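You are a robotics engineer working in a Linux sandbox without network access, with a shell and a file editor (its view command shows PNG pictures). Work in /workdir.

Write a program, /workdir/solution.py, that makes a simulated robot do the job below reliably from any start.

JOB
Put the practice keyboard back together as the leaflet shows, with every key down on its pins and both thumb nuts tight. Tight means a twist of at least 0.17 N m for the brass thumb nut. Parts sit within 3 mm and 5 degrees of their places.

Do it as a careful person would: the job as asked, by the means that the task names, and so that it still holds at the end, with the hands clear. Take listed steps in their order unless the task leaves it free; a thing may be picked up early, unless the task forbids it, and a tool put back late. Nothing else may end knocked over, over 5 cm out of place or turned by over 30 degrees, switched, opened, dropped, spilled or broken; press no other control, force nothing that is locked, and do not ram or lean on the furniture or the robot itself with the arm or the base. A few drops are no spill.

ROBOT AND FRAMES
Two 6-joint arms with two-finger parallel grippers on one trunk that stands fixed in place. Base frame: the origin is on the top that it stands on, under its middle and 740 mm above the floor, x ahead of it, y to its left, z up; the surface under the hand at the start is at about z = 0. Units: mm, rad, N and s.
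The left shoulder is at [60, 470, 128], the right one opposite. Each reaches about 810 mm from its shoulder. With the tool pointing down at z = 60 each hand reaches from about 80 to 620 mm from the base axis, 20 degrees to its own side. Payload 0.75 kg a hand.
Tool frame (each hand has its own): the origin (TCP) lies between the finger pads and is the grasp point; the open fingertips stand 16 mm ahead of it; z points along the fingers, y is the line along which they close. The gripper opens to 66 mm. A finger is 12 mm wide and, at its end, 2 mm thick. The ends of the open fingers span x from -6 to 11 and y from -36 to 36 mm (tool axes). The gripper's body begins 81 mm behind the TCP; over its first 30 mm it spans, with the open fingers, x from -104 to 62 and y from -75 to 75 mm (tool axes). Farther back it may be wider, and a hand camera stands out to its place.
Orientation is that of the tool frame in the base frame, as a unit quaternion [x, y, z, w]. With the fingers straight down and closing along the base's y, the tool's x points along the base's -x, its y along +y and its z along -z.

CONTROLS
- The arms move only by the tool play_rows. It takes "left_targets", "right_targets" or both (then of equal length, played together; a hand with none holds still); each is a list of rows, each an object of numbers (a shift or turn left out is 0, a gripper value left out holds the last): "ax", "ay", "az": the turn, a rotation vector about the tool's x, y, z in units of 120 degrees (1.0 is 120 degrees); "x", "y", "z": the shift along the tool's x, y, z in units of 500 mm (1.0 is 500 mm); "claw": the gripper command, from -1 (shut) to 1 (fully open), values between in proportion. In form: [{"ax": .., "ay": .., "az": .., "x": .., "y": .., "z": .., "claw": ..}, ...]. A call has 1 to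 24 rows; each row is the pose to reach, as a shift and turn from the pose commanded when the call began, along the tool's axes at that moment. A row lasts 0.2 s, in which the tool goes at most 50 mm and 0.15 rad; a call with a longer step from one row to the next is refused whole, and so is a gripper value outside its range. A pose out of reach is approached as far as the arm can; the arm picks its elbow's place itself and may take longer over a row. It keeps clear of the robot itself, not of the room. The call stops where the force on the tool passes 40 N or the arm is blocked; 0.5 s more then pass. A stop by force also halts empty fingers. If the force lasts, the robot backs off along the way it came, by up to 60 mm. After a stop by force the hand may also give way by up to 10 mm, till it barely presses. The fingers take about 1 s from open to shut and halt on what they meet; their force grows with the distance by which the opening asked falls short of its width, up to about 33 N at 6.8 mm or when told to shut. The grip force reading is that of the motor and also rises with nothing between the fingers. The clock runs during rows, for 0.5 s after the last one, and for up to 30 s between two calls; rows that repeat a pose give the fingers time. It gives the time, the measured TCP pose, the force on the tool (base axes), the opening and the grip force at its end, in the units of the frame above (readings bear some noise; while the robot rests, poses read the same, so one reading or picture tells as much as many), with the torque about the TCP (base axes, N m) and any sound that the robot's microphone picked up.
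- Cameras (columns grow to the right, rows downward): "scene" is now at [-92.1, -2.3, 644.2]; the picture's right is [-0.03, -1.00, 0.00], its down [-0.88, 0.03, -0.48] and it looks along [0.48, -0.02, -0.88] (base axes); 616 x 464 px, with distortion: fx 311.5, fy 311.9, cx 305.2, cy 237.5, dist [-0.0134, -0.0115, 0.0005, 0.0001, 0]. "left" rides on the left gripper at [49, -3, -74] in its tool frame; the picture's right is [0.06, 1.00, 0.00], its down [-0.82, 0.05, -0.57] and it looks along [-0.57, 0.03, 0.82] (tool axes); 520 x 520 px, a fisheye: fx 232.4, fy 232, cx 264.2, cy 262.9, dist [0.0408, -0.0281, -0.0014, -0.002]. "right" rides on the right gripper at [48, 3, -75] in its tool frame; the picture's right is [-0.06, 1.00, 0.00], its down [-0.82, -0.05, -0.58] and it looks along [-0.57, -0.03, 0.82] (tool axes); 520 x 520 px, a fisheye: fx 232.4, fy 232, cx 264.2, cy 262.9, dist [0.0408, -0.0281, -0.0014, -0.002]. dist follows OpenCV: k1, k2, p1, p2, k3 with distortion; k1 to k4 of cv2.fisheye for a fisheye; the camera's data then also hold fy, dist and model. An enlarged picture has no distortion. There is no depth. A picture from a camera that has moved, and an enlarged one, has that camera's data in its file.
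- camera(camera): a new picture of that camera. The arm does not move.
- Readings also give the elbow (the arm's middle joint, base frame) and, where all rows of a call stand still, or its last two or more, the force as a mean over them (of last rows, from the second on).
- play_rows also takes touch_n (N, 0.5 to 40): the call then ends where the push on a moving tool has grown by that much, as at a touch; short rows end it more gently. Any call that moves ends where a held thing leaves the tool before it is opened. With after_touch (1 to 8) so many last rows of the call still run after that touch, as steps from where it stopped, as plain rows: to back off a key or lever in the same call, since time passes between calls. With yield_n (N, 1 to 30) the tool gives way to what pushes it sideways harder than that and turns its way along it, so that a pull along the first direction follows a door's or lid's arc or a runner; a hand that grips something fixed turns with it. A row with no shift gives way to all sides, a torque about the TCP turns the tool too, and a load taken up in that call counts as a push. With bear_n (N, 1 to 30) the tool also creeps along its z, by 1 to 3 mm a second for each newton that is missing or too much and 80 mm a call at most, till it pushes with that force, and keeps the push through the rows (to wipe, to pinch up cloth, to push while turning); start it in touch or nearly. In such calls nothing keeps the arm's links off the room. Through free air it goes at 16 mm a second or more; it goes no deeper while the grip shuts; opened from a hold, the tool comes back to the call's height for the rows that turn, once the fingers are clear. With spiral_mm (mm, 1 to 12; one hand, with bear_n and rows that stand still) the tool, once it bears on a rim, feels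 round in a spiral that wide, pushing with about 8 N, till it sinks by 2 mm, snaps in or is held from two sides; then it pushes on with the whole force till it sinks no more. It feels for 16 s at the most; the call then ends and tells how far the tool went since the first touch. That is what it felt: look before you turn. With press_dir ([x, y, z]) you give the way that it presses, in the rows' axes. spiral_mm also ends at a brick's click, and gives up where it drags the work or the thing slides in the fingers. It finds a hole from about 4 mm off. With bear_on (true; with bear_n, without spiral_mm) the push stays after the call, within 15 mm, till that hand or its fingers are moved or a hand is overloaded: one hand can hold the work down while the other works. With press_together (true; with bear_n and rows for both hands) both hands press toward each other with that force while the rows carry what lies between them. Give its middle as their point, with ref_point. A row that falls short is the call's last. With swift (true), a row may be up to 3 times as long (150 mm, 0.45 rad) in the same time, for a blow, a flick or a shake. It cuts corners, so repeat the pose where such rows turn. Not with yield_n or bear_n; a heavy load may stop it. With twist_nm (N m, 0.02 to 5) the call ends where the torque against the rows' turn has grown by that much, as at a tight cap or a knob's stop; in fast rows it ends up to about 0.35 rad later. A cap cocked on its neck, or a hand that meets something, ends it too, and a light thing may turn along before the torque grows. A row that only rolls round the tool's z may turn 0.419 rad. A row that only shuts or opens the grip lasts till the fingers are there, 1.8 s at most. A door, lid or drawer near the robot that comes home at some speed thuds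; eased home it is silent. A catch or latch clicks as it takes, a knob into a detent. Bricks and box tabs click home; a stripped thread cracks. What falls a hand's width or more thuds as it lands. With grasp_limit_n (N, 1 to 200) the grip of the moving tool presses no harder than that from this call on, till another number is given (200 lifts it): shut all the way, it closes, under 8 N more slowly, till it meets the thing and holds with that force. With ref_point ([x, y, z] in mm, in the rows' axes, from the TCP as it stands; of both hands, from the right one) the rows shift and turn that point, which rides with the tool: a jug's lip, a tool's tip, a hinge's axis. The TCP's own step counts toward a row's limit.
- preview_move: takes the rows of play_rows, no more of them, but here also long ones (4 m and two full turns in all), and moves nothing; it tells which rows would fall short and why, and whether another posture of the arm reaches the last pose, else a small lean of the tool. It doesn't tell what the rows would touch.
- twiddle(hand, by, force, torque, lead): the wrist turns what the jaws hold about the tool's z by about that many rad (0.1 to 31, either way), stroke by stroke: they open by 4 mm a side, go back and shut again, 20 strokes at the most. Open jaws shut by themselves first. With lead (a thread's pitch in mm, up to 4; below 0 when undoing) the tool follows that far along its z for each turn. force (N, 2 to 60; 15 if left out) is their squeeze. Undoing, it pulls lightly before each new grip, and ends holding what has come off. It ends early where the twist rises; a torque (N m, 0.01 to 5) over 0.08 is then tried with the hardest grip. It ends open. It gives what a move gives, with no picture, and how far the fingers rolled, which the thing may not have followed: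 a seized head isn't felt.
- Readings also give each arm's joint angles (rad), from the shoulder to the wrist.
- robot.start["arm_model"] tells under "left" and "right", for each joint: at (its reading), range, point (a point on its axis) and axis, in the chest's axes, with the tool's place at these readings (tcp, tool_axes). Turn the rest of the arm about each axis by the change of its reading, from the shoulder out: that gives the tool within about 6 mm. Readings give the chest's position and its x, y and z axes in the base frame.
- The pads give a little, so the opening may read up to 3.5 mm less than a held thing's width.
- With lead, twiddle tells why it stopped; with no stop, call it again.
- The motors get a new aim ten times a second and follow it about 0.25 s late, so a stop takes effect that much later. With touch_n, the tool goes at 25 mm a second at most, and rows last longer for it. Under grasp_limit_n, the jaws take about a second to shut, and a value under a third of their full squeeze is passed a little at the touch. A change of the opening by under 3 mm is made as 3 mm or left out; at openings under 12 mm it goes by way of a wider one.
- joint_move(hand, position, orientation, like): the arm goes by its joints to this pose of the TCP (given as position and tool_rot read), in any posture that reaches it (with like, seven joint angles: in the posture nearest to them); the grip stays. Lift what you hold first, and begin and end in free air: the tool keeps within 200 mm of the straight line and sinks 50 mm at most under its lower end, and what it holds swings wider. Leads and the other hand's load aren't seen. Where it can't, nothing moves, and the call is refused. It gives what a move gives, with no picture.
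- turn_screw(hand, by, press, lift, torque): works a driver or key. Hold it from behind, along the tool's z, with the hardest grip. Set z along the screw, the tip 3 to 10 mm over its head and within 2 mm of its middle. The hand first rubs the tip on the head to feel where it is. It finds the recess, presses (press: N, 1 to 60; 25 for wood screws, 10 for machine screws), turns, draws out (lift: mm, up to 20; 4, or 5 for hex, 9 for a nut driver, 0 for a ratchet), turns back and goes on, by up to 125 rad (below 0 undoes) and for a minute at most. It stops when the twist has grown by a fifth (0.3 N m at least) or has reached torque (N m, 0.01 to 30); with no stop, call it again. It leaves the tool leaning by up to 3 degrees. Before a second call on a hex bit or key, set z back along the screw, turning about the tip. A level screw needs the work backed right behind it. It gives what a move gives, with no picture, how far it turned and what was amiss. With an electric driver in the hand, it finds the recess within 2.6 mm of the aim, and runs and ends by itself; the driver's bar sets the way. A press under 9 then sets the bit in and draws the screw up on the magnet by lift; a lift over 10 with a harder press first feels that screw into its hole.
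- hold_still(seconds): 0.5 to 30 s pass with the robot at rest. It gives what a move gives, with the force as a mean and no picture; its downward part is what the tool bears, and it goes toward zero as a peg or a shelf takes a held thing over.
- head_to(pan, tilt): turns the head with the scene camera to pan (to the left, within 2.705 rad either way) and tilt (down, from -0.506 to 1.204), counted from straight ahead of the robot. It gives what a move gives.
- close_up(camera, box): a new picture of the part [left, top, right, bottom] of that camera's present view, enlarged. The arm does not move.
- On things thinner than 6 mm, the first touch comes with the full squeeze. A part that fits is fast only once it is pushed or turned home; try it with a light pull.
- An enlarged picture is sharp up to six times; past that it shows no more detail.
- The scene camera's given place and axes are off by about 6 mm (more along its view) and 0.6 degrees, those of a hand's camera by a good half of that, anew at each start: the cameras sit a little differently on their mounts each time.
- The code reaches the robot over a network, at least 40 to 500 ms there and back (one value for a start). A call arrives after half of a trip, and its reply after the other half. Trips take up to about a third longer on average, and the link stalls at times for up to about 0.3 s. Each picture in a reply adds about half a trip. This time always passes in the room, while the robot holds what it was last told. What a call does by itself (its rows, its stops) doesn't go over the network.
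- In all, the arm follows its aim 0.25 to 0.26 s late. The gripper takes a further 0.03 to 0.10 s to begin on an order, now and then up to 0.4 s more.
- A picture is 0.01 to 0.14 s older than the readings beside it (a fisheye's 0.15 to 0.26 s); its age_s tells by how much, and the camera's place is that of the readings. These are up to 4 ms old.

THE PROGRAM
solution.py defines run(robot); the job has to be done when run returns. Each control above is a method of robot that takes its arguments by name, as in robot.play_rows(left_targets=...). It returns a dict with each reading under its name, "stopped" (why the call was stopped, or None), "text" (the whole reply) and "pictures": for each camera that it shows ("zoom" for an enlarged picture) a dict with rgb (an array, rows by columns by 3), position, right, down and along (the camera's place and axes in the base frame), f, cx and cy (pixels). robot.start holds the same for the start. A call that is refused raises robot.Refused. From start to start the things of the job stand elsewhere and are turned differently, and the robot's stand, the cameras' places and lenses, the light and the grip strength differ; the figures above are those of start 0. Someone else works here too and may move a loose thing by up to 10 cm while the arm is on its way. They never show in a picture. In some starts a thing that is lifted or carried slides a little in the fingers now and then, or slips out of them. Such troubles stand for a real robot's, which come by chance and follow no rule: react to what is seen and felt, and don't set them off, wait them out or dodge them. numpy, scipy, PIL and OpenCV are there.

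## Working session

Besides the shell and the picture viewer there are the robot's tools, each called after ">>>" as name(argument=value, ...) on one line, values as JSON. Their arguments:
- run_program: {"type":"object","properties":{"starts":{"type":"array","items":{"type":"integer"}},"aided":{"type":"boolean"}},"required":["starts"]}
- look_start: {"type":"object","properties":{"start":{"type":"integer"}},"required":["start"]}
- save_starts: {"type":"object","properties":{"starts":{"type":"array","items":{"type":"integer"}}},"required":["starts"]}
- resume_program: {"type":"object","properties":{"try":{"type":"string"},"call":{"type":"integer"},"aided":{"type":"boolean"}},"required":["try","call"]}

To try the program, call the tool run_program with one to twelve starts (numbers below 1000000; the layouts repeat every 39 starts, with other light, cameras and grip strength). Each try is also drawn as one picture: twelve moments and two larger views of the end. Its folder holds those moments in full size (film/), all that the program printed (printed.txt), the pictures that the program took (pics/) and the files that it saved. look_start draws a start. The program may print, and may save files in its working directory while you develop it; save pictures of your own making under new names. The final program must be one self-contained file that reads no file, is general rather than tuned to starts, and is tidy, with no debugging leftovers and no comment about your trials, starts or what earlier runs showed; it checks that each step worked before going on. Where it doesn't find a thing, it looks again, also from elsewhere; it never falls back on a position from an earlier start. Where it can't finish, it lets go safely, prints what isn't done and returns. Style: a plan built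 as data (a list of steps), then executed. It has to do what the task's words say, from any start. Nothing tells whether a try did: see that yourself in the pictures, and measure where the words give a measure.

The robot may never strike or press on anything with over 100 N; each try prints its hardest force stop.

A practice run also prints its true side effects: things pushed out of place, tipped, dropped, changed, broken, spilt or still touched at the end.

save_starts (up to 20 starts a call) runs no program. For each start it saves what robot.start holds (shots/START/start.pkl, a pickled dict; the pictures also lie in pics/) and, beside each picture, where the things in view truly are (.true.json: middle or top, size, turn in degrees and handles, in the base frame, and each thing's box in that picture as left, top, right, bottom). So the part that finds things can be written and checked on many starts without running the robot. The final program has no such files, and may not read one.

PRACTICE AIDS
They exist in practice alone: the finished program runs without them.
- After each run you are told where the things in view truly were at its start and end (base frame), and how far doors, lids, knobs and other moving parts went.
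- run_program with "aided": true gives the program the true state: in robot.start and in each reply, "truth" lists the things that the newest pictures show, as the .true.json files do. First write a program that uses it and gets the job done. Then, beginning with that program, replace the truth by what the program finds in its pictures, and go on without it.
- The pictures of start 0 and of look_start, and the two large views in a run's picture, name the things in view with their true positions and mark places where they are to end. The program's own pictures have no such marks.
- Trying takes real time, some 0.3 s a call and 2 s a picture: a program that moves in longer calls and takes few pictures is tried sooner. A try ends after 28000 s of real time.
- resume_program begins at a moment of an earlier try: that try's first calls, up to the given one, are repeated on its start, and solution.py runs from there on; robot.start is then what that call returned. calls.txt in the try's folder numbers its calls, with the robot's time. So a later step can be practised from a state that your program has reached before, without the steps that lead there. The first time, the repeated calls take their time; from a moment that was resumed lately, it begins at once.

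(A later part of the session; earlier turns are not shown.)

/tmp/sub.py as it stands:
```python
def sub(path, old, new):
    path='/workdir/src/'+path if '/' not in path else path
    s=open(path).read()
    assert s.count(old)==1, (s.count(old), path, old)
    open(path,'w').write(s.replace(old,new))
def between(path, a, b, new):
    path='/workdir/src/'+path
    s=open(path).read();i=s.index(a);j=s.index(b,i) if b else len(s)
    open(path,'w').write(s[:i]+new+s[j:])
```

```bash
cd /workdir && cat src/c_parts.py src/cg_grip.py src/i_route.py; cat dev/debug.py dev/drop.py; cat lg tr nutlog
```

```text
# --------------------------------------------------------------- the parts
# The frame's origin lies on the table under the middle of the balance pin row; its x runs from the
# key fronts to the key tails and its y toward the low notes.  A key's origin is the lower end of its
# balance hole, any other part's the middle of its underside; x runs along each part.

PITCH = 23.5
TAILS = ([PITCH + PITCH * 3 / 5 * (4.5 - i) for i in range(5)]
         + [PITCH - PITCH * 4 / 7 * (i + 0.5) for i in range(7)] + [-3.5 * PITCH])
WHITE_NOTES, BLACK_NOTES = (0, 2, 4, 5, 7, 9, 11, 12), (1, 3, 6, 8, 10)
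DOTS = ('red', 'orange', 'yellow', 'leaf', 'teal', 'blue', 'purple', 'pink')
MAT_TOP, BASE_TOP, KEY_SEAT, KEY_HEIGHT, PIN_TOP = 8.0, 27.3, 39.8, 20.0, 77.5
SIDE_Y, CHEEK_X, DOWEL_TOP, SLAT_X, SLOT_TOP = 106.8, -67.0, 56.0, -135.8, 43.5
STUD_X, POST_TOP, STUD_TOP, RAIL_HEIGHT = 29.7, 64.5, 89.0, 11.8
NUT_HEIGHT, NUT_HEAD, NUT_WIDTH, THREAD = 14.9, np.array([0, 0, 9.3]), 23.0, 6.0


def frame_shape():
    solids = [box((-145.4, 96.3), (-121.5, 121.5), (13.3, BASE_TOP), 'walnut', sharp=0.4),
              box((-135, 86), (-111, 111), (0, 13.3), 'pit', sharp=0),
              box((-124, -53.5), (-94.1, 94.1), (BASE_TOP, 31), 'felt'),
              box((-3.9, 6.1), (-94, 94), (BASE_TOP, KEY_SEAT - 0.4), 'wood'),
              box((70.1, 90.1), (-94, 94), (BASE_TOP, 39.3), 'green')]
    solids += [rod(0, y, 1.6, (KEY_SEAT, PIN_TOP - 1.5), 'steel', sharp=0.4) for y in TAILS]
    solids += [rod(-104, (3.5 - i) * PITCH, 1.6, (31, 45), 'steel', sharp=0.2) for i in range(8)]
    solids += [rod(-66, TAILS[note], 1.6, (31, 45), 'steel', sharp=0.2) for note in BLACK_NOTES]
    for s in (1, -1):
        wall, end = sorted((97.4 * s, 111.5 * s)), sorted((106 * s, 111.5 * s))
        solids += [rod(STUD_X, s * SIDE_Y, 5.65, (BASE_TOP, POST_TOP), 'brass'),
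                   rod(STUD_X, s * SIDE_Y, 2.75, (POST_TOP, STUD_TOP), 'brass'),
                   rod(CHEEK_X - 36, s * SIDE_Y, 3, (BASE_TOP, DOWEL_TOP - 2), 'dowel'),
                   rod(CHEEK_X + 36, s * SIDE_Y, 3, (BASE_TOP, DOWEL_TOP - 2), 'dowel'),
                   box((SLAT_X - 7.4, SLAT_X - 4.5), wall, (BASE_TOP, SLOT_TOP), 'brass', sharp=0.6),
                   box((SLAT_X + 4.5, SLAT_X + 7.4), wall, (BASE_TOP, SLOT_TOP), 'brass', sharp=0.6),
                   box((SLAT_X - 4.5, SLAT_X + 4.5), end, (BASE_TOP, SLOT_TOP), 'brass', sharp=0.6)]
    return Shape(solids)


def key_tail(half, start):
    return [box((start, 92), (-half, half), (0, KEY_HEIGHT), 'wood'),
            box((-3.05, 3.05), (-2.22, 2.22), (KEY_HEIGHT, KEY_HEIGHT + 0.02), 'hole', sharp=2),
            box((-3.05, 3.05), (-2.22, 2.22), (-0.02, 0), 'hole', sharp=2),
            box((62.3, 89.7), (-4.85, 4.85), (KEY_HEIGHT, 26.6), 'lead', sharp=0.25)]


def white_key_shape(index):
    note = WHITE_NOTES[index]
    head = (3.5 - index) * PITCH - TAILS[note]
    half = ((PITCH if note == 12 else PITCH * 3 / 5 if note < 5 else PITCH * 4 / 7) - 1) / 2
    return Shape(key_tail(half, -10.1) + [
        box((-80, -10.1), (-half, half), (0, KEY_HEIGHT), 'ivory', 'wood'),
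        box((-128, -80), (head - 11.25, head + 11.25), (0, KEY_HEIGHT), 'ivory', 'wood'),
        rod(-110.1, head, 8.35, (KEY_HEIGHT, KEY_HEIGHT + 0.05), DOTS[index], sharp=2)])


def black_key_shape():
    return Shape(key_tail(6.2, -12) + [
        box((-78, -12), (-6.2, 6.2), (0, 10.8), 'wood'),
        box((-78, -12), (-6.2, 6.2), (10.8, KEY_HEIGHT), 'ebony'),
        box((-78, -12), (-6.2, 6.2), (KEY_HEIGHT, 31.2), 'ebony', sharp=0.6, taper=((-71.3, -12.7), (-5.1, 5.1)))])


def bored(solids, holes, radius):
    """Solids with dark through holes at these x."""
    top = solids[0].corners[..., 2].max()
    return Shape(solids + [rod(x, 0, radius, z, 'pit', sharp=2) for x in holes for z in ((top, top + 0.02), (-0.02, 0))])


FRAME = frame_shape()
WHITE_KEYS = [white_key_shape(i) for i in range(8)]
BLACK_KEY = black_key_shape()
CHEEK = bored([box((-59, 59), (-11, 11), (0, 34), 'walnut')], (-36, 36), 3.45)
SLAT = Shape([box((-105, 105), (-4, 4), (0, 26), 'walnut')])
RAIL = bored([box((-118.2, 118.2), (-9, 9), (0, RAIL_HEIGHT), 'crimson')], (-SIDE_Y, SIDE_Y), 3.4)
MAT = Shape([box((-172, 172), (-429.5, 429.5), (0, MAT_TOP), 'mat', 'wood')])
TRAY = Shape([box((x, x + 2), (-111, 111), (MAT_TOP, 13), 'wood', sharp=0) for x in (-161, -146)])
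LEAFLET = Shape([box((0, 170), (-211, 211), (0, 268), 'paper', sharp=0, taper=((149, 160), (-211, 211)))])
NUT = bored([rod(0, 0, 11.73, (3.8, NUT_HEIGHT), 'brass'), rod(0, 0, 7.1, (0, 3.8), 'brass')], (0,), 2.95)


class Kind:
    """One sort of part: its model, where and how deep the fingers may take it, and the turns that leave it alike."""

    def __init__(self, name, shape, stations=(), depths=(), alike=(), spacing=6, turn_step=4):
        self.name, self.shape, self.stations, self.depths, self.turn_step = name, shape, stations, depths, turn_step
        self.round = shape.round[0]
        self.alike = [pose(shape.middle, R) @ pose(-shape.middle) for R in (np.eye(3), *alike)]
        self.patches, self.skin = shape.patches(spacing), shape.skin(spacing)
        names, counts = np.unique(self.patches[2], return_counts=True)
        self.paints = names[counts > 0.08 * counts.sum()]


HALF_TURNS = [turn(axis, 180) for axis in (Z, X, Y)]
NUT_TURNS = [turn(Z, a) for a in range(30, 360, 30)]
KEY_FRAME = Kind('key frame', FRAME, spacing=12, turn_step=6)
KEYS = [Kind(f'white key {name}', shape, (-40, -28, -62, 25, 45), (12, 7))
        for name, shape in zip(('C', 'D', 'E', 'F', 'G', 'A', 'B', 'top C'), WHITE_KEYS)]
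BLACK = Kind('black key', BLACK_KEY, (-40, -28, -62, 25, 45), (8.5,))
CHEEKS = Kind('cheek', CHEEK, (0, -18, 18, -36, 36), (12, 8), HALF_TURNS, turn_step=6)
FRONT_SLAT = Kind('front slat', SLAT, (0, -25, 25, -50, 50), (12, 6), HALF_TURNS, turn_step=3)
RED_RAIL = Kind('red rail', RAIL, (0, -25, 25, -50, 50), (8,), HALF_TURNS, turn_step=3)
NUTS = Kind('thumb nut', NUT, alike=NUT_TURNS, spacing=2.5, turn_step=15)

# Where a part belongs in the frame; the points of its underside that meet its pins, dowels, slots or studs, and how
# high above its place they do so; how far off it may then be, in mm, and how hard it may be pushed, in N.  A nut's
# place is where its thread begins.
Place = namedtuple('Place', 'name kind pose guides entry play press')


def key_place(kind, note, name=None):
    guides = np.outer((0, -66 if note in BLACK_NOTES else -104), X)
    return Place(name or kind.name, kind, pose((0, TAILS[note], KEY_SEAT)), guides, PIN_TOP - KEY_SEAT, 0.9, 1.5)


WHITE_PLACES = [key_place(kind, note) for kind, note in zip(KEYS, WHITE_NOTES)]
BLACK_PLACES = [key_place(BLACK, note, f'black key {name} sharp') for note, name in zip(BLACK_NOTES, 'CDFGA')]
SIDES = (('left', SIDE_Y), ('right', -SIDE_Y))
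CHEEK_PLACES = [Place(f'{side} cheek', CHEEKS, pose((CHEEK_X, y, BASE_TOP)), np.outer((-36, 36), X), DOWEL_TOP - BASE_TOP, 0.6, 4)
                for side, y in SIDES]
SLAT_PLACE = Place('front slat', FRONT_SLAT, pose((SLAT_X, 0, BASE_TOP), turn(Z, 90)), np.outer((-102, 102), X),
                   SLOT_TOP - BASE_TOP, 0.7, 3)
RAIL_PLACE = Place('red rail', RED_RAIL, pose((STUD_X, 0, POST_TOP), turn(Z, 90)), np.outer((-SIDE_Y, SIDE_Y), X),
                   STUD_TOP - POST_TOP, 0.8, 3)
NUT_PLACES = [Place(f'{side} thumb nut', NUTS, pose((STUD_X, y, POST_TOP + RAIL_HEIGHT + THREAD)), np.zeros((1, 3)),
                    STUD_TOP - POST_TOP - RAIL_HEIGHT - THREAD, 0.5, 3) for side, y in SIDES]
PLACES = WHITE_PLACES + BLACK_PLACES + CHEEK_PLACES + [SLAT_PLACE, RAIL_PLACE] + NUT_PLACES


# -------------------------------------------------------------- the gripper
# In the tool frame.  A finger's origin lies on the tool's axis when the fingers are shut.

TIP = np.array([2.5, 0.0, 16.0])
OPEN = 66.0


def finger_shape(s):
    tip, mid, root = (((x0, x1), (s * y0, s * y1)) for x0, x1, y0, y1 in
                      ((-3, 8, 0.5, 2.6), (-22, 17.7, 5, 24), (-31, 28, 6, 31)))
    return Shape([box(*mid, (-34, 16), 'robot', taper=tip),
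                  box(*root, (-52, -34), 'robot', sharp=0, taper=mid),
                  box(*root, (-84, -52), 'robot', sharp=0)])


FINGERS = {s: finger_shape(s) for s in (1, -1)}
PALM = Shape([box((-32, 32), (-76, 76), (-112, -81), 'robot', sharp=0),
              box((-106, -30), (-26, 26), (-142, -88), 'robot', sharp=0),
              box((-32, 32), (-32, 32), (-215, -112), 'robot', sharp=0)])
LENS = Shape([box((30, 64), (-13, 13), (-102, -74), 'robot', sharp=0)])
FINGER_SKIN = {s: np.vstack([shape.skin(12), shape.skin(3)[shape.skin(3)[:, 2] > -6]]) for s, shape in FINGERS.items()}
PALM_SKIN = np.vstack([PALM.skin(20), LENS.skin(13)])
STAND = Shape([rod(0, 0, 53, (0, 30), 'robot', sharp=0),
               box((-36, 36), (-36, 36), (30, 400), 'robot', sharp=0, taper=((-110, -40), (-30, 30))),
               rod(60, 470, 108, (0, 25), 'robot', sharp=0), rod(60, -470, 108, (0, 25), 'robot', sharp=0),
               rod(60, 470, 72, (25, 170), 'robot', sharp=0), rod(60, -470, 72, (25, 170), 'robot', sharp=0)])


def gripper(T, gap):
    """The bodies of a gripper at the pose T."""
    return [(FINGERS[s], T @ pose(s * gap / 2 * Y)) for s in (1, -1)] + [(PALM, T), (LENS, T)]


def gripper_skin(gap):
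    return np.vstack([FINGER_SKIN[s] + s * gap / 2 * Y for s in (1, -1)] + [PALM_SKIN])


def clearance(points, bodies, far=25.0):
    """Least distance, up to far, from these points to the bodies and the table."""
    low, high = points.min(0) - far, points.max(0) + far
    least = min(far, points[:, 2].min())
    for shape, T in bodies:
        corners = apply(T, shape.corners)
        if np.all(corners.min(0) < high) and np.all(corners.max(0) > low):
            least = min(least, shape.distance(apply(inv(T), points), far).min())
    return least


# -------------------------------------------------------- grasps and routes

LEANS = (0, 15, -15, 30, -30)
SPARE_GAP, RELEASE_GAP, CLOTH_HEIGHT, HAND_OVER_COST = 18.0, 6.0, 60.0, 7.0

# The tool's pose in the part's frame, the part's width between the fingers, and how little the grasp is liked.
Grasp = namedtuple('Grasp', 'tool width cost')
# An arm takes the part with a grasp: from the other hand, which then holds it at the meeting pose, or from where it
# lies, with the tool tilted sideways by some degrees if something stands close beside it.
Leg = namedtuple('Leg', 'arm grasp meeting tilt', defaults=(None, 0))


def nut_grasps():
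    """Grasps across a nut's head: from above, and aslant for one that lies on its side."""
    for lean, yaw in product((0, 6, -6, 12, -12, 48, -48, 60, -60, 72, -72), range(0, 360, 30)):
        R = turn(Z, yaw) @ turn(Y, lean) @ DOWN
        yield Grasp(pose(NUT_HEAD - R @ (TIP - 4 * Z), R), NUT_WIDTH, abs(lean) / 20 + 2 * (lean < -20))


def bar_grasps(kind):
    """Grasps across a part from each of its long faces, with the camera to either end and the tool leaning or not."""
    skin = kind.shape.skin(1.5)
    for face, (rank, station), depth in product(ANY_FACE, enumerate(kind.stations), kind.depths):
        section = skin[np.abs(skin[:, 0] - station) < 6] @ face.T
        top, depth = section[:, 2].max(), min(depth, np.ptp(section[:, 2]) - 1.5)
        across = section[section[:, 2] > top - depth, 1]
        for yaw, lean in product((0, 180), LEANS):
            R = turn(Z, yaw) @ turn(Y, lean) @ DOWN
            point = np.array([station, (across.min() + across.max()) / 2, top - depth + 5.5 * abs(R[2, 0])])
            cost = 0.5 * rank + abs(lean) / 20 + 0.15 * (12 - depth)
            tool, width = pose(R=face.T) @ pose(point - R @ TIP, R), np.ptp(across)
            if min(FINGERS[s].distance(apply(inv(tool), skin) - s * (width / 2 + 2.5) * Y).min() for s in (1, -1)) > 2:
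                yield Grasp(tool, width, cost)


@cache
def grasps_of(kind):
    return sorted(nut_grasps() if kind.round else bar_grasps(kind), key=lambda grasp: grasp.cost)


def strain(arm, poses, least=1.0):
    """How little an arm likes these poses for their nearness to its limits; infinite if it can't keep them.

    least scales the margin that it has to keep from those limits.
    """
    total = 0.0
    for T in poses:
        q = arm.solve(T)
        if arm.chain.room(q) < 0.1 * least or q[2] - arm.chain.crook < 0.22 * least:
            return np.inf
        total = max(total, 12 * (0.55 - q[2] + arm.chain.crook), 8 * (0.25 - arm.chain.room(q)))
    return total


def taking_pose(part, leg):
    T = part.T @ leg.grasp.tool @ pose(TIP, turn(X, leg.tilt)) @ pose(-TIP)
    return shifted(T, 0.3 * leg.grasp.width * abs(np.radians(leg.tilt)) * Z)


def room_beside(points, bodies):
    """Clearance of these points, up to 5 mm, from all but the table and the mat."""
    return clearance(points[points[:, 2] > 5], [body for body in bodies if body[0] is not MAT], 5.0)


def pick(bench, arm, part, grasp):
    """The cost of picking a part up with this grasp, and the leg that does it."""
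    best = np.inf, None
    for tilt in (0, 7, -7):
        leg = Leg(arm, grasp, tilt=tilt)
        T, cost = taking_pose(part, leg), grasp.cost + 0.3 * abs(tilt)
        cost += 12 * abs((part.T @ grasp.tool)[2, 1])
        if T[2, 2] < -0.72 and cost < best[0]:
            cost += strain(arm, [T, backed(T, 65), shifted(T, 45 * Z)]) + 0.3 * max(0, CLOTH_HEIGHT - apply(T, PALM_SKIN)[:, 2].min())
            if cost < best[0]:
                skin, bodies = apply(T, gripper_skin(grasp.width + SPARE_GAP / 2)), bench.world(part)
                if clearance(skin, bodies, 1.0) > 0.3:
                    best = min(best, (cost + 0.8 * (5 - room_beside(skin, bodies)), leg), key=first)
    return best


def hover_height(place):
    """How far above its place a part is lined up: clear of what guides it, and of the keys."""
    return max(place.entry + 3, KEY_SEAT + KEY_HEIGHT + 4 - place.pose[2, 3])


def release_height(bench, part, tool, width):
    """How far above this pose the tool has to stay for its fingers to open."""
    skin, bodies = apply(tool, gripper_skin(width + RELEASE_GAP)), bench.world(part)
    low, high = -0.4, 32.0
    while high - low > 0.6:
        height = 0.0 if low < 0 else (low + high) / 2
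        low, high = (low, height) if clearance(skin + height * Z, bodies, 2.0) > 1.0 else (height, high)
    return high


def seating(bench, arm, part, grasp, place, drops):
    """The least cost of seating a part held so, and the pose in the frame that it then gets.

    drops remembers the release heights that were already worked out.
    """
    best = np.inf, None
    if len(part.kind.alike) == 1 and (grasp.tool[0, 3] > -15 or grasp.tool[0, 0] < 0):
        return best
    for seat in (place.pose @ alike for alike in part.kind.alike):
        tool = bench.frame @ seat @ grasp.tool
        if tool[2, 2] < (-0.2 if part.kind.round else -0.75) and abs(tool[2, 1]) < 0.2:
            cost = strain(arm, [tool, shifted(tool, (hover_height(place) + 10) * Z)], 0.6 if part.holder is arm else 1)
            if cost < best[0]:
                tag = tuple(np.rint(4 * tool + 0.123).ravel())
                if tag not in drops:
                    drops[tag] = release_height(bench, part, tool, grasp.width)
                best = min(best, (cost + 0.3 * drops[tag] if drops[tag] < place.entry - 2 else np.inf, seat), key=first)
    return best


def meeting_pose(bench, part, giver, held, taken):
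    """A pose of the part in which both hands can hold it with these grasps, or None."""
    tools = {giver: held.tool, bench.other(giver): taken.tool}
    left, right = (tools[arm] for arm in bench.arms)
    up, across = -unit(left[:3, 2] + right[:3, 2]), apply(left, -200 * Z) - apply(right, -200 * Z)
    if np.linalg.norm(across) < 200 or left[:3, 2] @ right[:3, 2] < -0.3:
        return None
    skin, ease = gripper_skin(taken.width + SPARE_GAP), 3 * (part.holder is giver)
    for T in (taken.tool, backed(taken.tool, 30)):
        if min(shape.distance(apply(inv(B) @ T, skin)).min() for shape, B in gripper(held.tool, held.width + SPARE_GAP)) < 14 - ease:
            return None
    across = unit(across - up * (up @ across))
    level = pose(R=np.array([np.cross(across, up), across, up])) @ pose(-(left[:3, 3] + right[:3, 3]) / 2)
    for (x, z), yaw in product(((200, 130), (160, 130), (240, 140), (180, 180)), (0, 25, -25, 50, -50)):
        T = pose((x, 0, z), turn(Z, yaw)) @ level
        if all(strain(arm, [T @ tool, backed(T @ tool, 65)]) < 1 + ease / 2 for arm, tool in tools.items()):
            points = np.vstack([apply(T @ left, skin), apply(T @ right, skin), apply(T, part.kind.skin)])
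            if clearance(points, bench.world(part)) > 22 - ease:
                return T
    return None


def holding(part):
    return Grasp(inv(part.at), part.width, 0.0)


def route(bench, part, place):
    """The cheapest legs, with up to two hand-overs, after which a hand can seat the part; with their cost."""
    grasps, drops = grasps_of(part.kind), {}

    def cheapest(options):
        return sorted((option for option in options if option[0] < np.inf), key=first)

    def handed(one, two):
        meeting = None if one.arm is two.arm else meeting_pose(bench, part, one.arm, one.grasp, two.grasp)
        return None if meeting is None else two._replace(meeting=meeting)

    if part.holder:
        starts = [(0.0, Leg(part.holder, holding(part)))]
    else:
        starts = cheapest(pick(bench, arm, part, grasp) for arm, grasp in product(bench.arms, grasps))
    best = np.inf, []
    for cost, leg in starts:
        if cost < best[0]:
            best = min(best, (cost + seating(bench, leg.arm, part, leg.grasp, place, drops)[0], [leg]), key=first)
    if best[0] < HAND_OVER_COST + 4 or part.kind.round:
        return best
    ends = cheapest((grasp.cost + seating(bench, arm, part, grasp, place, drops)[0], Leg(arm, grasp))
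                    for arm, grasp in product(bench.arms, grasps))
    for cost, start, end in cheapest((a + b + HAND_OVER_COST, start, end) for (a, start), (b, end) in product(starts, ends)):
        if cost >= best[0]:
            return best
        if leg := handed(start, end):
            return cost, [start, leg]
    for grasp, arm in product(grasps, bench.arms):
        between = Leg(arm, grasp)
        out = next(((cost, start, leg) for cost, start in starts[:40] if (leg := handed(start, between))), None)
        back = out and next(((cost, leg) for cost, end in ends[:40] if (leg := handed(between, end))), None)
        if back:
            return min(best, (out[0] + grasp.cost + back[0] + 2 * HAND_OVER_COST, [*out[1:], back[1]]), key=first)
    return best




import pickle, time, os, traceback
np.set_printoptions(precision=2, suppress=True, linewidth=220)
_LOG = open('log.txt', 'w'); _T0 = time.time(); _N = [0]
def log(*a):
    print('%4.0f' % (time.time() - _T0), *a, file=_LOG); _LOG.flush()
def keep(name, view, world):
    _N[0] += 1
    shapes = {id(v): k for k, v in globals().items() if isinstance(v, Shape)}
    shapes.update({id(v): f'WHITE_KEYS[{i}]' for i, v in enumerate(WHITE_KEYS)}); shapes.update({id(v): f'FINGERS[{i}]' for i, v in FINGERS.items()})
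    d = {k: v for k, v in view.__dict__.items() if k not in ('log', 'rgb', 'grippers')}
    d['png'] = cv2.imencode('.png', view.rgb)[1]
    pickle.dump((d, [(shapes[id(s)], T) for s, T in world], [(shapes[id(s)], T) for s, T in view.grippers]), open('k%03d_%s.pkl' % (_N[0], name), 'wb'))
    log('    [k%03d]' % _N[0])

RESUME = None
ONLY = None
class Counted:
    def __init__(self, robot): self._r, self.n = robot, 0
    def __getattr__(self, name):
        f = getattr(self._r, name)
        if not callable(f) or name == 'Refused': return f
        def g(**k):
            self.n += 1
            return f(**k)
        return g
def _named():
    d = {k: v for k, v in globals().items() if isinstance(v, (Shape, Kind))}
    for n in ('WHITE_KEYS', 'KEYS', 'PLACES'): d.update({f'{n}[{i}]': v for i, v in enumerate(globals()[n])})
    return d
_AT = [0]
def skip(bench, step):
    i = [s is step for s in PLAN].index(True)
    return i < _AT[0] or (ONLY and i not in ONLY)
def dump(bench, step):
    i = [s is step for s in PLAN].index(True)
    names = {id(v): k for k, v in _named().items()}; names[id(bench.robot)] = 'robot'
    names.update({id(c): c.__name__ for c in (Bench, Arm, Part, Chain, View)})
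    class P(pickle.Pickler):
        def persistent_id(self, o): return names.get(id(o))
    for a in bench.arms: a.reply = {k: v for k, v in a.reply.items() if k.startswith(('left', 'right')) or k in ('t', 'stopped', 'text')}
    if bench.head is not None: bench.head.rgb = bench.head.log = None
    with open('state_%02d_call%d.pkl' % (i, bench.robot.n), 'wb') as f: P(f).dump(bench)
def load_state(path, robot):
    class U(pickle.Unpickler):
        def persistent_load(self, k): return robot if k == 'robot' else eval(k)
    return U(open(path, 'rb')).load()
def resumed(robot):
    import glob
    run, step, *call = RESUME
    fs = sorted(glob.glob('/workdir/runs/%s/state_%02d_call*.pkl' % (run, step)), key=lambda f: int(f.split('call')[-1][:-4]))
    f = next((f for f in fs if call and f.endswith('call%d.pkl' % call[0])), fs[0])
    _AT[0], robot.n = step, int(f.split('call')[-1][:-4])
    bench = load_state(f, robot)
    bench.__dict__.setdefault('gazes', list(GAZES))
    for p in bench.parts: p.__dict__.setdefault('doubted', False)
    if call and call[0] != robot.n:
        robot.n = call[0]
        for a in bench.arms:
            a._read(robot.start); a.aim = a._command(a.q); a.lag_doubt += np.diag([0.006, 0]) ** 2
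    return bench
import random
DROP_P = 0.4
_rng = random.Random(int(time.time() * 1000) % 100000 + os.getpid())
_FUSE = {}
_put, _play = Part.put, Arm.play
def _put2(self, T, holder=None, place=None):
    if holder is not None and self.holder is None and self.losses < 2 and _rng.random() < (DROP_P if len(self.kind.alike) == 1 else 0.65):
        _FUSE[self] = _rng.choice((_rng.uniform(25, 130), _rng.uniform(25, 260)))
    _put(self, T, holder, place)
def _play2(self, aims):
    for part in [p for p in _FUSE if p.holder is self]:
        at, done = self.aim, []
        for a in aims:
            for b in np.linspace(at, a, 13)[1:]:
                _FUSE[part] -= apart(self.chain.pose(at), self.chain.pose(b))[0]; at = b
                if _FUSE[part] < 0:
                    del _FUSE[part]
                    _play(self, done + [b])
                    log('DROP', part.kind.name, part.middle.round(), 'in frame', apply(inv(part.bench.frame), part.middle).round())
                    self.grip(self.gap + 12); self.grip(0)
                    raise Trouble('dropped in practice')
            done.append(a)
    _play(self, aims)
Part.put, Arm.play = _put2, _play2
#!/bin/bash
# lg run [grep -v pattern]: compact log
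cut -c1-${W:-170} /workdir/runs/$1/log.txt | grep -v "${2:-glide\|travel\|  frame \|grip }" | sed 's/^ *//;s/  */ /g' | awk '/^[0-9]+ \[k[0-9]+\]/{printf " %s",$2;next}{printf "\n%s",$0}'; echo
#!/bin/bash
# tr run from to : compact log between two times, without recover's sights
awk -v a=$2 -v b=$3 '$1+0>=a && $1+0<=b' /workdir/runs/$1/log.txt | cut -c1-${W:-150} | grep -v "${4:-glide\|  frame }" | sed 's/^ *//;s/  */ /g' | awk '/^[0-9]+ \[k[0-9]+\]/{if(!skip)printf " %s",$2;next}{t=($2=="sight"&&last=="sight")?t+1:0;last=$2;skip=(t>2&&$(NF-7)+0>0.5); if(!skip)printf "\n%s",$0}'; echo
#!/bin/bash
python - "$@" <<'P'
import sys,re
for run in sys.argv[1:]:
    print('#####',run);out=''
    on=False
    for l in open(f'/workdir/runs/{run}/log.txt'):
        w=l.split()
        if 'found thumb' in l: print(' '.join(w))
        if '==' in l: on='nut' in l
        if not on or len(w)<2: continue
        t=re.sub(r'\s+',' ',l.strip())
        if w[1]=='==': out+='\n'+t+'\n  '
        elif w[1]=='TROUBLE': out+='\n  '+t[:130]
        elif w[1]=='seen' or w[1]=='SEATED': out+=w[1][:2]+t[t.index('['):].replace('[ ','[')+' '
        elif w[1]=='NUT': out+='\n  h'+w[2]+' '+re.sub(r'(\.\d)\d',r'\1',t[t.index('['):])+' '
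        elif w[1]=='stroke': out+=t[t.index('stroke')+6:].replace('False','-')
        elif w[1]=='pull': out+=' '+w[3]
        elif w[1]=='route': out+='R'+w[5]+' '
    print(out)
P
```

```bash
cd /workdir && ls /tmp/sub.py; ./nutlog 030_start79 | cut -c1-420 | tail -50; grep -n "STOP" runs/030_start79/log.txt | cut -c1-400 | tail -12
```

```text
/tmp/sub.py
##### 030_start79
233 found thumb nut 0.64 [ 312. -329. 15.] [-0. -0. 1.]
257 found thumb nut 0.48 [340. 484. 15.] [ 0.01 -0.01 1. ]

3246 == seating the left thumb nut t 2094.8 call 1002
  R0.1 R0.0 se[2.37 1.52 32.78] se[0.88 -0.65 13.14] se[-0.17 -0.43 6.73] se[0.48 1.06 -0.13] se[0.45 1.18 -0.18] SE[0.81 0.82 -0.66] 
3352 == seating the right thumb nut t 2163.1 call 1046
  R0.6 R0.0 se[0.91 2.29 39.34] se[-0.76 -1.36 13.49] se[-0.31 -0.4 1.42] se[-0.11 -0.17 0.79] SE[0.04 0.11 1.09] 
3454 == tightening the left thumb nut t 2230.5 call 1083
  
  h6.67 [ 1.1 -3.6 33.3 -0.1 -0.1 -0.2] [401.5 80.1 -2.5]  - 2.70 0.04 21.8 9.8 [1.2, -2.4, 0.8]
  h6.09 [ 0.5 -0.2 0.3 -0.4 0.0 0.1 ] [401.3 80.1 -2.8]  - 2.70 0.08 21.8 11.3 [-1.0, -0.4, 0.5]
  h5.38 [ 1.4 -0.2 0.4 -0.8 -0.3 0.1] [401.8 79.4 -2.6]  - 2.70 0.13 22.3 12.4 [-0.6, 0.2, 0.9]
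  h4.41 [ 1.6 0.1 0.7 -0.8 -0.3 -0.1] [401.7 80. -2.9]  - 2.70 0.06 22.5 15.1 [0.3, -0.4, 0.3]
  h3.67 [ 1.8 0.1 1.2 -1.0 -0.4 0.1] [402.0 80.0 -2.9]  - 2.70 0.07 22.8 14.8 [3.7, -1.9, 0.1]
  h2.80 [ 2.6 -0.5 1.5 -1.5 -0.7 0.1] [401.7 79.7 -2.9]  - 2.70 0.11 23.1 18.8 [0.5, 0.3, -2.6]
  h1.76 [ 0.4 -0.9 -0.0 -0.4 -0.0 -0.4] [400.9 80.1 -2.9]  - 2.70 0.13 21.7 12.1 [-0.6, 0.5, -1.1]
  h0.98 [ 0.6 -0.6 -0.0 -0.6 -0.0 -0.4] [401.3 79.9 -3.1]  True -1.53 -0.05 18.8 0.3 [0.3, -0.5, 0.4] 0.01 0.06 0.06 0.04
  h1.00 [ -7.4 -20.4 5.0 -2.4 -0.5 -1.9] [401.3 80.3 -2.5]  True -0.84 -0.09 19.7 0.1 [-0.3, 0.7, -0.5] 0.02 0.01 0.01 0.03
  h1.01 [-10.9 -20.8 8.3 -0.3 0.1 -2.7] [400.8 84.3 -2.3]  True -2.60 -0.08 21.8 11.5 [0.1, 1.0, -0.5] 0.24 0.23 0.29 0.26 0.34
  h1.12 [-4.0 3.9 36.5 -0.5 -0.8 -9.6] [400.4 85.2 -4.0] 
4304 == tightening the right thumb nut t 2457.4 call 1207
  
  h6.85 [ 3.7 6.8 61.2 5.5 -3.9 -0.0] [403.0 82.4 -0.5]  - 2.70 0.04 19.0 0.0 [-2.5, -3.2, -1.1]
  h6.88 [11.3 15.5 74.8 8.4 -6.2 -0.5] [401.8 80.9 -1.6]  - 2.70 0.04 19.0 0.1 [1.5, 0.9, -1.2]
  h6.79 [ 8.5 11.8 49.5 5.9 -4.5 -0.4] [403.0 82.7 0.3]  - 2.70 0.06 19.0 0.0 [-1.0, -1.2, -1.6]
  h7.04 [ 6.6 9.4 44.7 4.6 -3.5 -0.3] [402.7 81.6 -3.2 ]  - 2.70 0.02 19.0 0.0 [-4.0, -5.9, -2.1]
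  h6.93 [ 7.8 10.2 31.3 4.1 -3.0 -0.6] [403.5 83.0 -0.2]  - 2.70 0.04 19.0 0.1 [5.6, 7.0, 1.3]
  h7.03 [ 8.3 10.5 23.9 3.5 -2.8 -0.5 ] [402.8 82.2 -0.9]  True -0.52 -0.09 18.1 0.0 [-7.8, -9.2, -3.2] 0.05 -0.00 0.00 -0.04
  h6.71 [ 18.3 -23.4 7.8 -1.2 -0.3 -3.0] [404.8 83.8 0.2]  - 2.70 0.06 21.8 9.3 [-1.2, -2.0, -0.5]
  h6.09 [-0.6 -1.6 2.9 0.2 -0.3 -0.5] [405.3 84.9 -0.0]  - 2.70 0.09 21.8 10.6 [4.9, 5.6, 3.5]
  h5.20 [-0.1 -0.0 2.3 -0.1 -0.0 -0.1] [404.6 84.2 -0.1]  - 2.70 0.1 21.8 10.8 [5.8, 6.4, 2.9]
  h4.63 [ 0.6 0.7 1.6 0.4 -0.5 -0.1] [404.5 83.8 -0.8]  - 2.70 0.09 21.7 12.7 [6.6, 6.6, 3.5]
  h3.56 [-0.3 -0.6 2.0 0.1 -0.5 -0.3] [404.8 83.8 -0.2]  - 2.70 0.07 21.8 11.2 [1.0, 1.7, 0.9]
  h2.54 [-0.5 -0.6 4.2 0.2 -0.7 -0.0] [404.5 83.9 -0.6]  - 2.70 0.09 21.7 11.2 [-0.4, -0.3, -2.2]
  h1.66 [ 0.5 0.6 6.9 0.1 -0.3 -0.0] [404.0 83.4 -0.8]  - 2.70 0.04 22.5 13.9 [8.1, 9.4, 3.4]
  h1.03 [ 0.8 3.4 -0.9 0.6 -0.6 -0.3] [402.2 81.1 -0.4]  True -2.33 -0.16 22.0 12.7 [-6.3, -7.7, -0.3] 0.10 0.29 0.32 0.29
  h1.11 [ -6.8 -6.4 34.2 2.1 0.6 -23.5] [402.8 81.5 -0.8] 
2044:4025 STOP left stopped in row 10 (left hand): the held thing left the tool; the commanded pose is now the measured one ['t: 2386.6', 'stopped in row 10 (left hand): the held thing left the tool; the commanded pose is now the measured one'] [0.3, -0.5, 0.4] 18.8
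2063:4135 STOP left stopped in row 17 (left hand): the torque grew by the amount asked; the commanded pose is now the measured one ['t: 2414.9', 'stopped in row 17 (left hand): the torque grew by the amount asked; the commanded pose is now the measured one'] [-0.3, 0.7, -0.5] 19.7
2083:4234 STOP left stopped in row 3 (left hand): the torque grew by the amount asked; the commanded pose is now the measured one ['t: 2438.8', 'stopped in row 3 (left hand): the torque grew by the amount asked; the commanded pose is now the measured one'] [0.1, 1.0, -0.5] 21.8
2191:4833 STOP right stopped in row 7 (right hand): the held thing left the tool; the commanded pose is now the measured one ['t: 2608.4', 'stopped in row 7 (right hand): the held thing left the tool; the commanded pose is now the measured one'] [-7.8, -9.2, -3.2] 18.1
2294:5521 STOP right stopped in row 5 (right hand): the torque grew by the amount asked; the commanded pose is now the measured one ['t: 2819.1', 'stopped in row 5 (right hand): the torque grew by the amount asked; the commanded pose is now the measured one'] [-6.3, -7.7, -0.3] 22.0
```

```bash
cd /workdir && W=200 ./tr 030_start79 3454 4480 'zzz' | cut -c1-210 | grep -v "sight\|  frame\|^[0-9]* frame" | head -150
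```

```text
3454 SEATED right thumb nut 0.64 [0.04 0.11 1.09]
3454 == tightening the left thumb nut t 2230.5 call 1083
3454 travel right [333. -36. 116.] via 2 margin 2.0 q [ 0.99 0.34 1.53 0.02 0.92 -2.7 ]
3459 grip right 0 0.0 25.5 None
3460 glide right None [0.36 0.9 3.05 0.02 0. 0.01] [ 0. -1. -10. 0. 10. 0.] F [0.4, 0.6, 2.1]
3462 glide right None [-0.47 0.8 1.2 0.12 0.15 -0.05] [ 1. -0. -4. 4. 4. 0.] F [-0.1, 1.6, 2.2]
3463 glide right None [-0.81 0.27 -0.31 -0.03 0.16 0.14] [ 1. 1. -0. 4. 2. -4.] F [-0.7, 0.4, 1.1]
3467 glide right 7.0 [-1.63 -0.94 1.01 -0.39 0.24 0.24] [ 1. -3. -1. 1. 12. -3.] F [-0.3, 0.7, 19.1]
3467 travel left [433. 184. 151.] via 2 margin 7.0 q [0.62 0.41 1.25 0.07 1.51 2.7 ]
3489 grip left 37.0 36.7 0.0 None
3497 glide left None [-0.02 -0.5 0.73 -0.15 -0.14 -0.02] [ 1. -2. 1. 1. -2. 0.] F [0.6, -0.3, 2.4]
3503 NUT 6.67 [ 1.17 -3.64 33.36 -0.15 -0.14 -0.25] [401.5 80.15 -2.54]
3511 glide left None [ 0.15 0.29 0.06 -0.1 0.04 0.11] [-1. -1. 1. 2. -1. 0.] F [3.0, -2.4, 1.5]
3516 glide left None [-0.01 0.06 -0.08 0.07 0.05 -0.01] [ 0. 1. -1. -0. 2. 0.] F [1.3, -0.3, 2.4]
3522 glide left None [ 0.08 -0.39 0.36 -0.05 -0.06 -0.05] [ 1. -0. -1. 0. -0. -0.] F [0.2, 0.1, 2.2]
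3531 grip left 19.5 21.8 9.8 None
3552 stroke False 2.70 0.04 21.8 9.8 [1.2, -2.4, 0.8]
3552 helper [331.47 -36.09 78.55] [336.6, -40.3, 77.8] [-0.2, 1.4, 17.8]
3562 grip left 34.0 33.7 0.0 None
3580 NUT 6.09 [ 0.51 -0.25 0.32 -0.43 0.05 0.1 ] [401.36 80.12 -2.85]
3586 grip left 19.5 21.8 11.7 None
3607 stroke False 2.70 0.08 21.8 11.3 [-1.0, -0.4, 0.5]
3607 helper [331.47 -36.09 78.55] [336.7, -40.4, 77.7] [0.3, 0.1, 18.2]
3619 grip left 34.0 33.7 0.1 None
3637 NUT 5.38 [ 1.42 -0.24 0.47 -0.84 -0.35 0.12] [401.87 79.45 -2.61]
3645 grip left 19.5 22.4 12.8 None
3663 stroke False 2.70 0.13 22.3 12.4 [-0.6, 0.2, 0.9]
3663 helper [331.47 -36.09 78.55] [336.7, -40.4, 77.7] [0.2, 0.4, 18.7]
3673 grip left 34.0 34.2 0.1 None
3691 NUT 4.41 [ 1.63 0.15 0.76 -0.84 -0.38 -0.12] [401.72 80. -2.91]
3698 grip left 19.5 22.5 15.5 None
3725 stroke False 2.70 0.06 22.5 15.1 [0.3, -0.4, 0.3]
3725 helper [331.47 -36.09 78.55] [337.1, -40.5, 77.8] [1.5, 0.7, 17.5]
3735 grip left 34.0 34.4 0.0 None
3753 NUT 3.67 [ 1.87 0.16 1.22 -1.02 -0.43 0.16] [402.02 80.05 -2.99]
3762 grip left 19.5 23.1 16.2 None
3784 stroke False 2.70 0.07 22.8 14.8 [3.7, -1.9, 0.1]
3784 helper [331.47 -36.09 78.55] [337.2, -40.6, 77.7] [1.1, 0.8, 18.5]
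3794 grip left 34.0 33.7 0.1 None
3813 NUT 2.80 [ 2.69 -0.54 1.54 -1.58 -0.78 0.14] [401.79 79.76 -2.94]
3820 glide left None [ 0.44 0.35 -0.54 -0.12 -0.04 0.13] [-2. -0. 2. 1. -4. 0.] F [-5.3, 5.1, -1.4]
3825 glide left None [-0. -0. 0.3 -0.02 -0.1 -0.02] [ 0. -1. 1. -1. -1. 0.] F [0.8, -1.3, 2.2]
3833 grip left 19.5 23.1 19.5 None
3855 stroke False 2.70 0.11 23.1 18.8 [0.5, 0.3, -2.6]
3855 helper [331.47 -36.09 78.55] [337.1, -40.6, 77.7] [-0.8, 0.8, 18.8]
3865 grip left 34.0 34.2 0.1 None
3884 NUT 1.76 [ 0.4 -0.97 -0.04 -0.45 -0.03 -0.49] [400.9 80.12 -2.94]
3892 grip left 19.5 22.8 16.1 None
3958 stroke False 2.70 0.13 21.7 12.1 [-0.6, 0.5, -1.1]
3958 helper [331.47 -36.09 78.55] [337.1, -40.6, 77.7] [0.2, 0.5, 18.3]
3971 grip left 34.0 33.7 0.1 None
3992 NUT 0.98 [ 0.6 -0.6 -0.05 -0.61 -0.01 -0.44] [401.32 79.9 -3.12]
4000 grip left 19.5 21.8 12.5 None
4025 STOP left stopped in row 10 (left hand): the held thing left the tool; the commanded pose is now the measured one ['t: 2386.6', 'stopped in row 10 (left hand): the held thing left the tool; the c
4025 stroke True -1.53 -0.05 18.8 0.3 [0.3, -0.5, 0.4]
4025 helper [331.47 -36.09 78.55] [337.6, -39.2, 78.1] [2.5, 3.8, 1.3]
4032 grip left 0 0.0 22.9 None
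4036 pull -1.511 0.01 0.0
4040 pull -1.491 0.06 0.0
4044 pull -1.471 0.06 0.0
4048 pull -1.451 0.04 0.0
4058 grip left 34.0 34.0 0.1 None
4072 NUT 1.00 [ -7.48 -20.47 5.07 -2.46 -0.57 -1.96] [401.34 80.3 -2.58]
4083 glide left None [ -6.97 -20.17 5.36 -2.15 -0.78 -1.7 ] [ 34. -5. -10. 23. -19. -2.] F [3.1, -10.6, 1.4]
4092 glide left None [ -6.82 -19.99 5.31 -2.01 -0.87 -1.55] [ 34. -5. -10. 20. -19. 2.] F [5.7, -14.5, 4.7]
4100 glide left None [ -6.91 -19.79 5.16 -1.8 -0.98 -2. ] [ 36. -5. -10. 16. -18. -3.] F [4.4, -14.9, 4.1]
4106 grip left 19.5 19.5 0.2 None
4135 STOP left stopped in row 17 (left hand): the torque grew by the amount asked; the commanded pose is now the measured one ['t: 2414.9', 'stopped in row 17 (left hand): the torque grew by the amoun
4135 stroke True -0.84 -0.09 19.7 0.1 [-0.3, 0.7, -0.5]
4135 helper [331.47 -36.09 78.55] [336.9, -40.0, 78.1] [-0.1, -0.4, -0.1]
4141 grip left 0 0.0 25.8 None
4145 pull -0.824 0.02 0.0
4150 pull -0.804 0.01 0.0
4154 pull -0.784 0.01 0.0
4158 pull -0.764 0.03 0.0
4169 grip left 34.0 34.0 0.0 None
4184 NUT 1.01 [-10.96 -20.87 8.37 -0.36 0.15 -2.77] [400.83 84.38 -2.38]
4195 glide left None [ 2.72 -0.25 7.18 -0.65 -0.97 0.75] [ -3. -12. -5. -1. -3. 11.] F [6.7, -5.0, 0.1]
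4204 glide left None [-0.28 -0.84 3.57 -0.28 -0.42 0.47] [ 2. -8. 1. -0. -2. 10.] F [0.9, -0.3, 1.9]
4210 glide left None [ 0.58 -0.5 1.79 -0.16 -0.08 -0.06] [-0. -1. -5. 1. 3. -2.] F [-5.4, 3.1, -0.7]
4217 glide left None [ 0.97 0.02 1.3 -0.04 -0.23 0.3 ] [-0. -1. -3. -2. 0. 5.] F [0.7, 0.5, 2.2]
4224 grip left 19.5 21.8 9.3 None
4234 STOP left stopped in row 3 (left hand): the torque grew by the amount asked; the commanded pose is now the measured one ['t: 2438.8', 'stopped in row 3 (left hand): the torque grew by the amount 
4234 stroke True -2.60 -0.08 21.8 11.5 [0.1, 1.0, -0.5]
4234 helper [331.47 -36.09 78.55] [336.9, -40.0, 78.1] [-0.5, 0.2, -0.4]
4241 grip left 0 21.3 31.8 None
4247 pull -2.579 0.24 21.3
4252 pull -2.559 0.23 21.3
4257 pull -2.539 0.29 21.3
4262 pull -2.519 0.26 21.3
4266 pull -2.499 0.34 21.3
4278 grip left 34.0 34.3 0.1 None
4285 grip left 66.0 65.9 0.1 None
4295 glide left None [ 1.06 -0.23 8.36 -0.45 -0.83 0.23] [ -0. -13. -7. -2. 4. 4.] F [-1.0, -0.3, -3.3]
4300 glide right None [ 5.71 7.91 29.7 3.81 -2.29 0.29] [ -3. -36. -26. 7. -15. -11.] F [0.5, 0.1, -4.5]
4301 grip right 66.0 65.9 0.0 None
4304 NUT 1.12 [-4.08 3.95 36.56 -0.59 -0.85 -9.65] [400.48 85.23 -4.04]
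4304 == tightening the right thumb nut t 2457.4 call 1207
4304 travel left [327. 195. 114.] via 2 margin 7.0 q [ 0.75 -0.07 2.1 0.1 0.76 2.7 ]
4309 grip left 0 0.0 25.5 None
4311 glide left None [-0.14 -0.55 0.88 -0.16 -0.49 0.26] [ 5. -4. 4. -11. -8. 16.] F [1.7, -1.1, 3.5]
4312 glide left None [ 0.66 0.5 0.1 -0.08 -0.02 0.5 ] [-1. -0. 0. -4. -2. 10.] F [-0.3, -0.7, 2.8]
4314 glide left None [-0.19 -0.05 -0.14 0.29 0.04 -0.19] [ 2. 2. -3. -4. 5. 0.] F [1.3, -0.2, 2.0]
4317 glide left 7.0 [-0.84 1.33 1.78 0.2 0.24 0.08] [-1. -6. -2. -0. 13. 1.] F [-1.2, -1.1, 21.1]
4318 travel right [435. -25. 149.] via 2 margin 7.0 q [ 0.86 0.83 0.53 0.02 1.66 -2.7 ]
4331 grip right 37.0 37.0 0.2 None
4343 glide right None [ 4.46 6.83 32.85 3.65 -2.33 -0.07] [ -2. 9. -121. 11. 37. 2.] F [2.2, 2.0, 1.9]
4348 NUT 6.85 [ 3.73 6.89 61.27 5.56 -3.94 -0.02] [403.01 82.45 -0.52]
4360 glide right None [ 5.02 7.78 26.47 3.13 -2.16 0.35] [ -1. 18. -119. 8. 35. -5.] F [3.0, 3.8, 0.9]
4371 glide right None [ 5.23 7.79 20.33 2.73 -1.84 0.06] [ -0. 23. -110. 7. 29. 0.] F [-0.3, 0.9, -0.7]
4381 glide right None [ 6.96 8.08 32.29 3.47 -2.87 -0.02] [ -0. 11. -125. 1. 35. 0.] F [7.4, 8.8, 1.7]
4392 glide right None [ 6.42 7.19 39.42 3.76 -3.24 -0.03] [ -0. -2. -123. -0. 38. 0.] F [-5.4, -5.3, -3.1]
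4403 glide right None [ 7.32 8.98 27.64 3.24 -2.63 -0. ] [ -0. 26. -139. 2. 40. 0.] F [3.5, 3.4, 1.4]
4410 grip right 19.5 19.0 0.0 None
4427 stroke False 2.70 0.04 19.0 0.0 [-2.5, -3.2, -1.1]
4427 helper [327.82 193.65 79.1 ] [329.8, 202.6, 77.5] [-1.2, 0.1, 20.0]
4437 grip right 34.0 34.0 0.1 None
4461 NUT 6.88 [11.38 15.59 74.85 8.42 -6.27 -0.55] [401.8 80.91 -1.61]
4479 glide right None [ 3.91 4.42 35.59 3.27 -2.94 -0. ] [ 0. -37. -43. -2. 3. 0.] F [-7.0, -7.8, -2.8]
```

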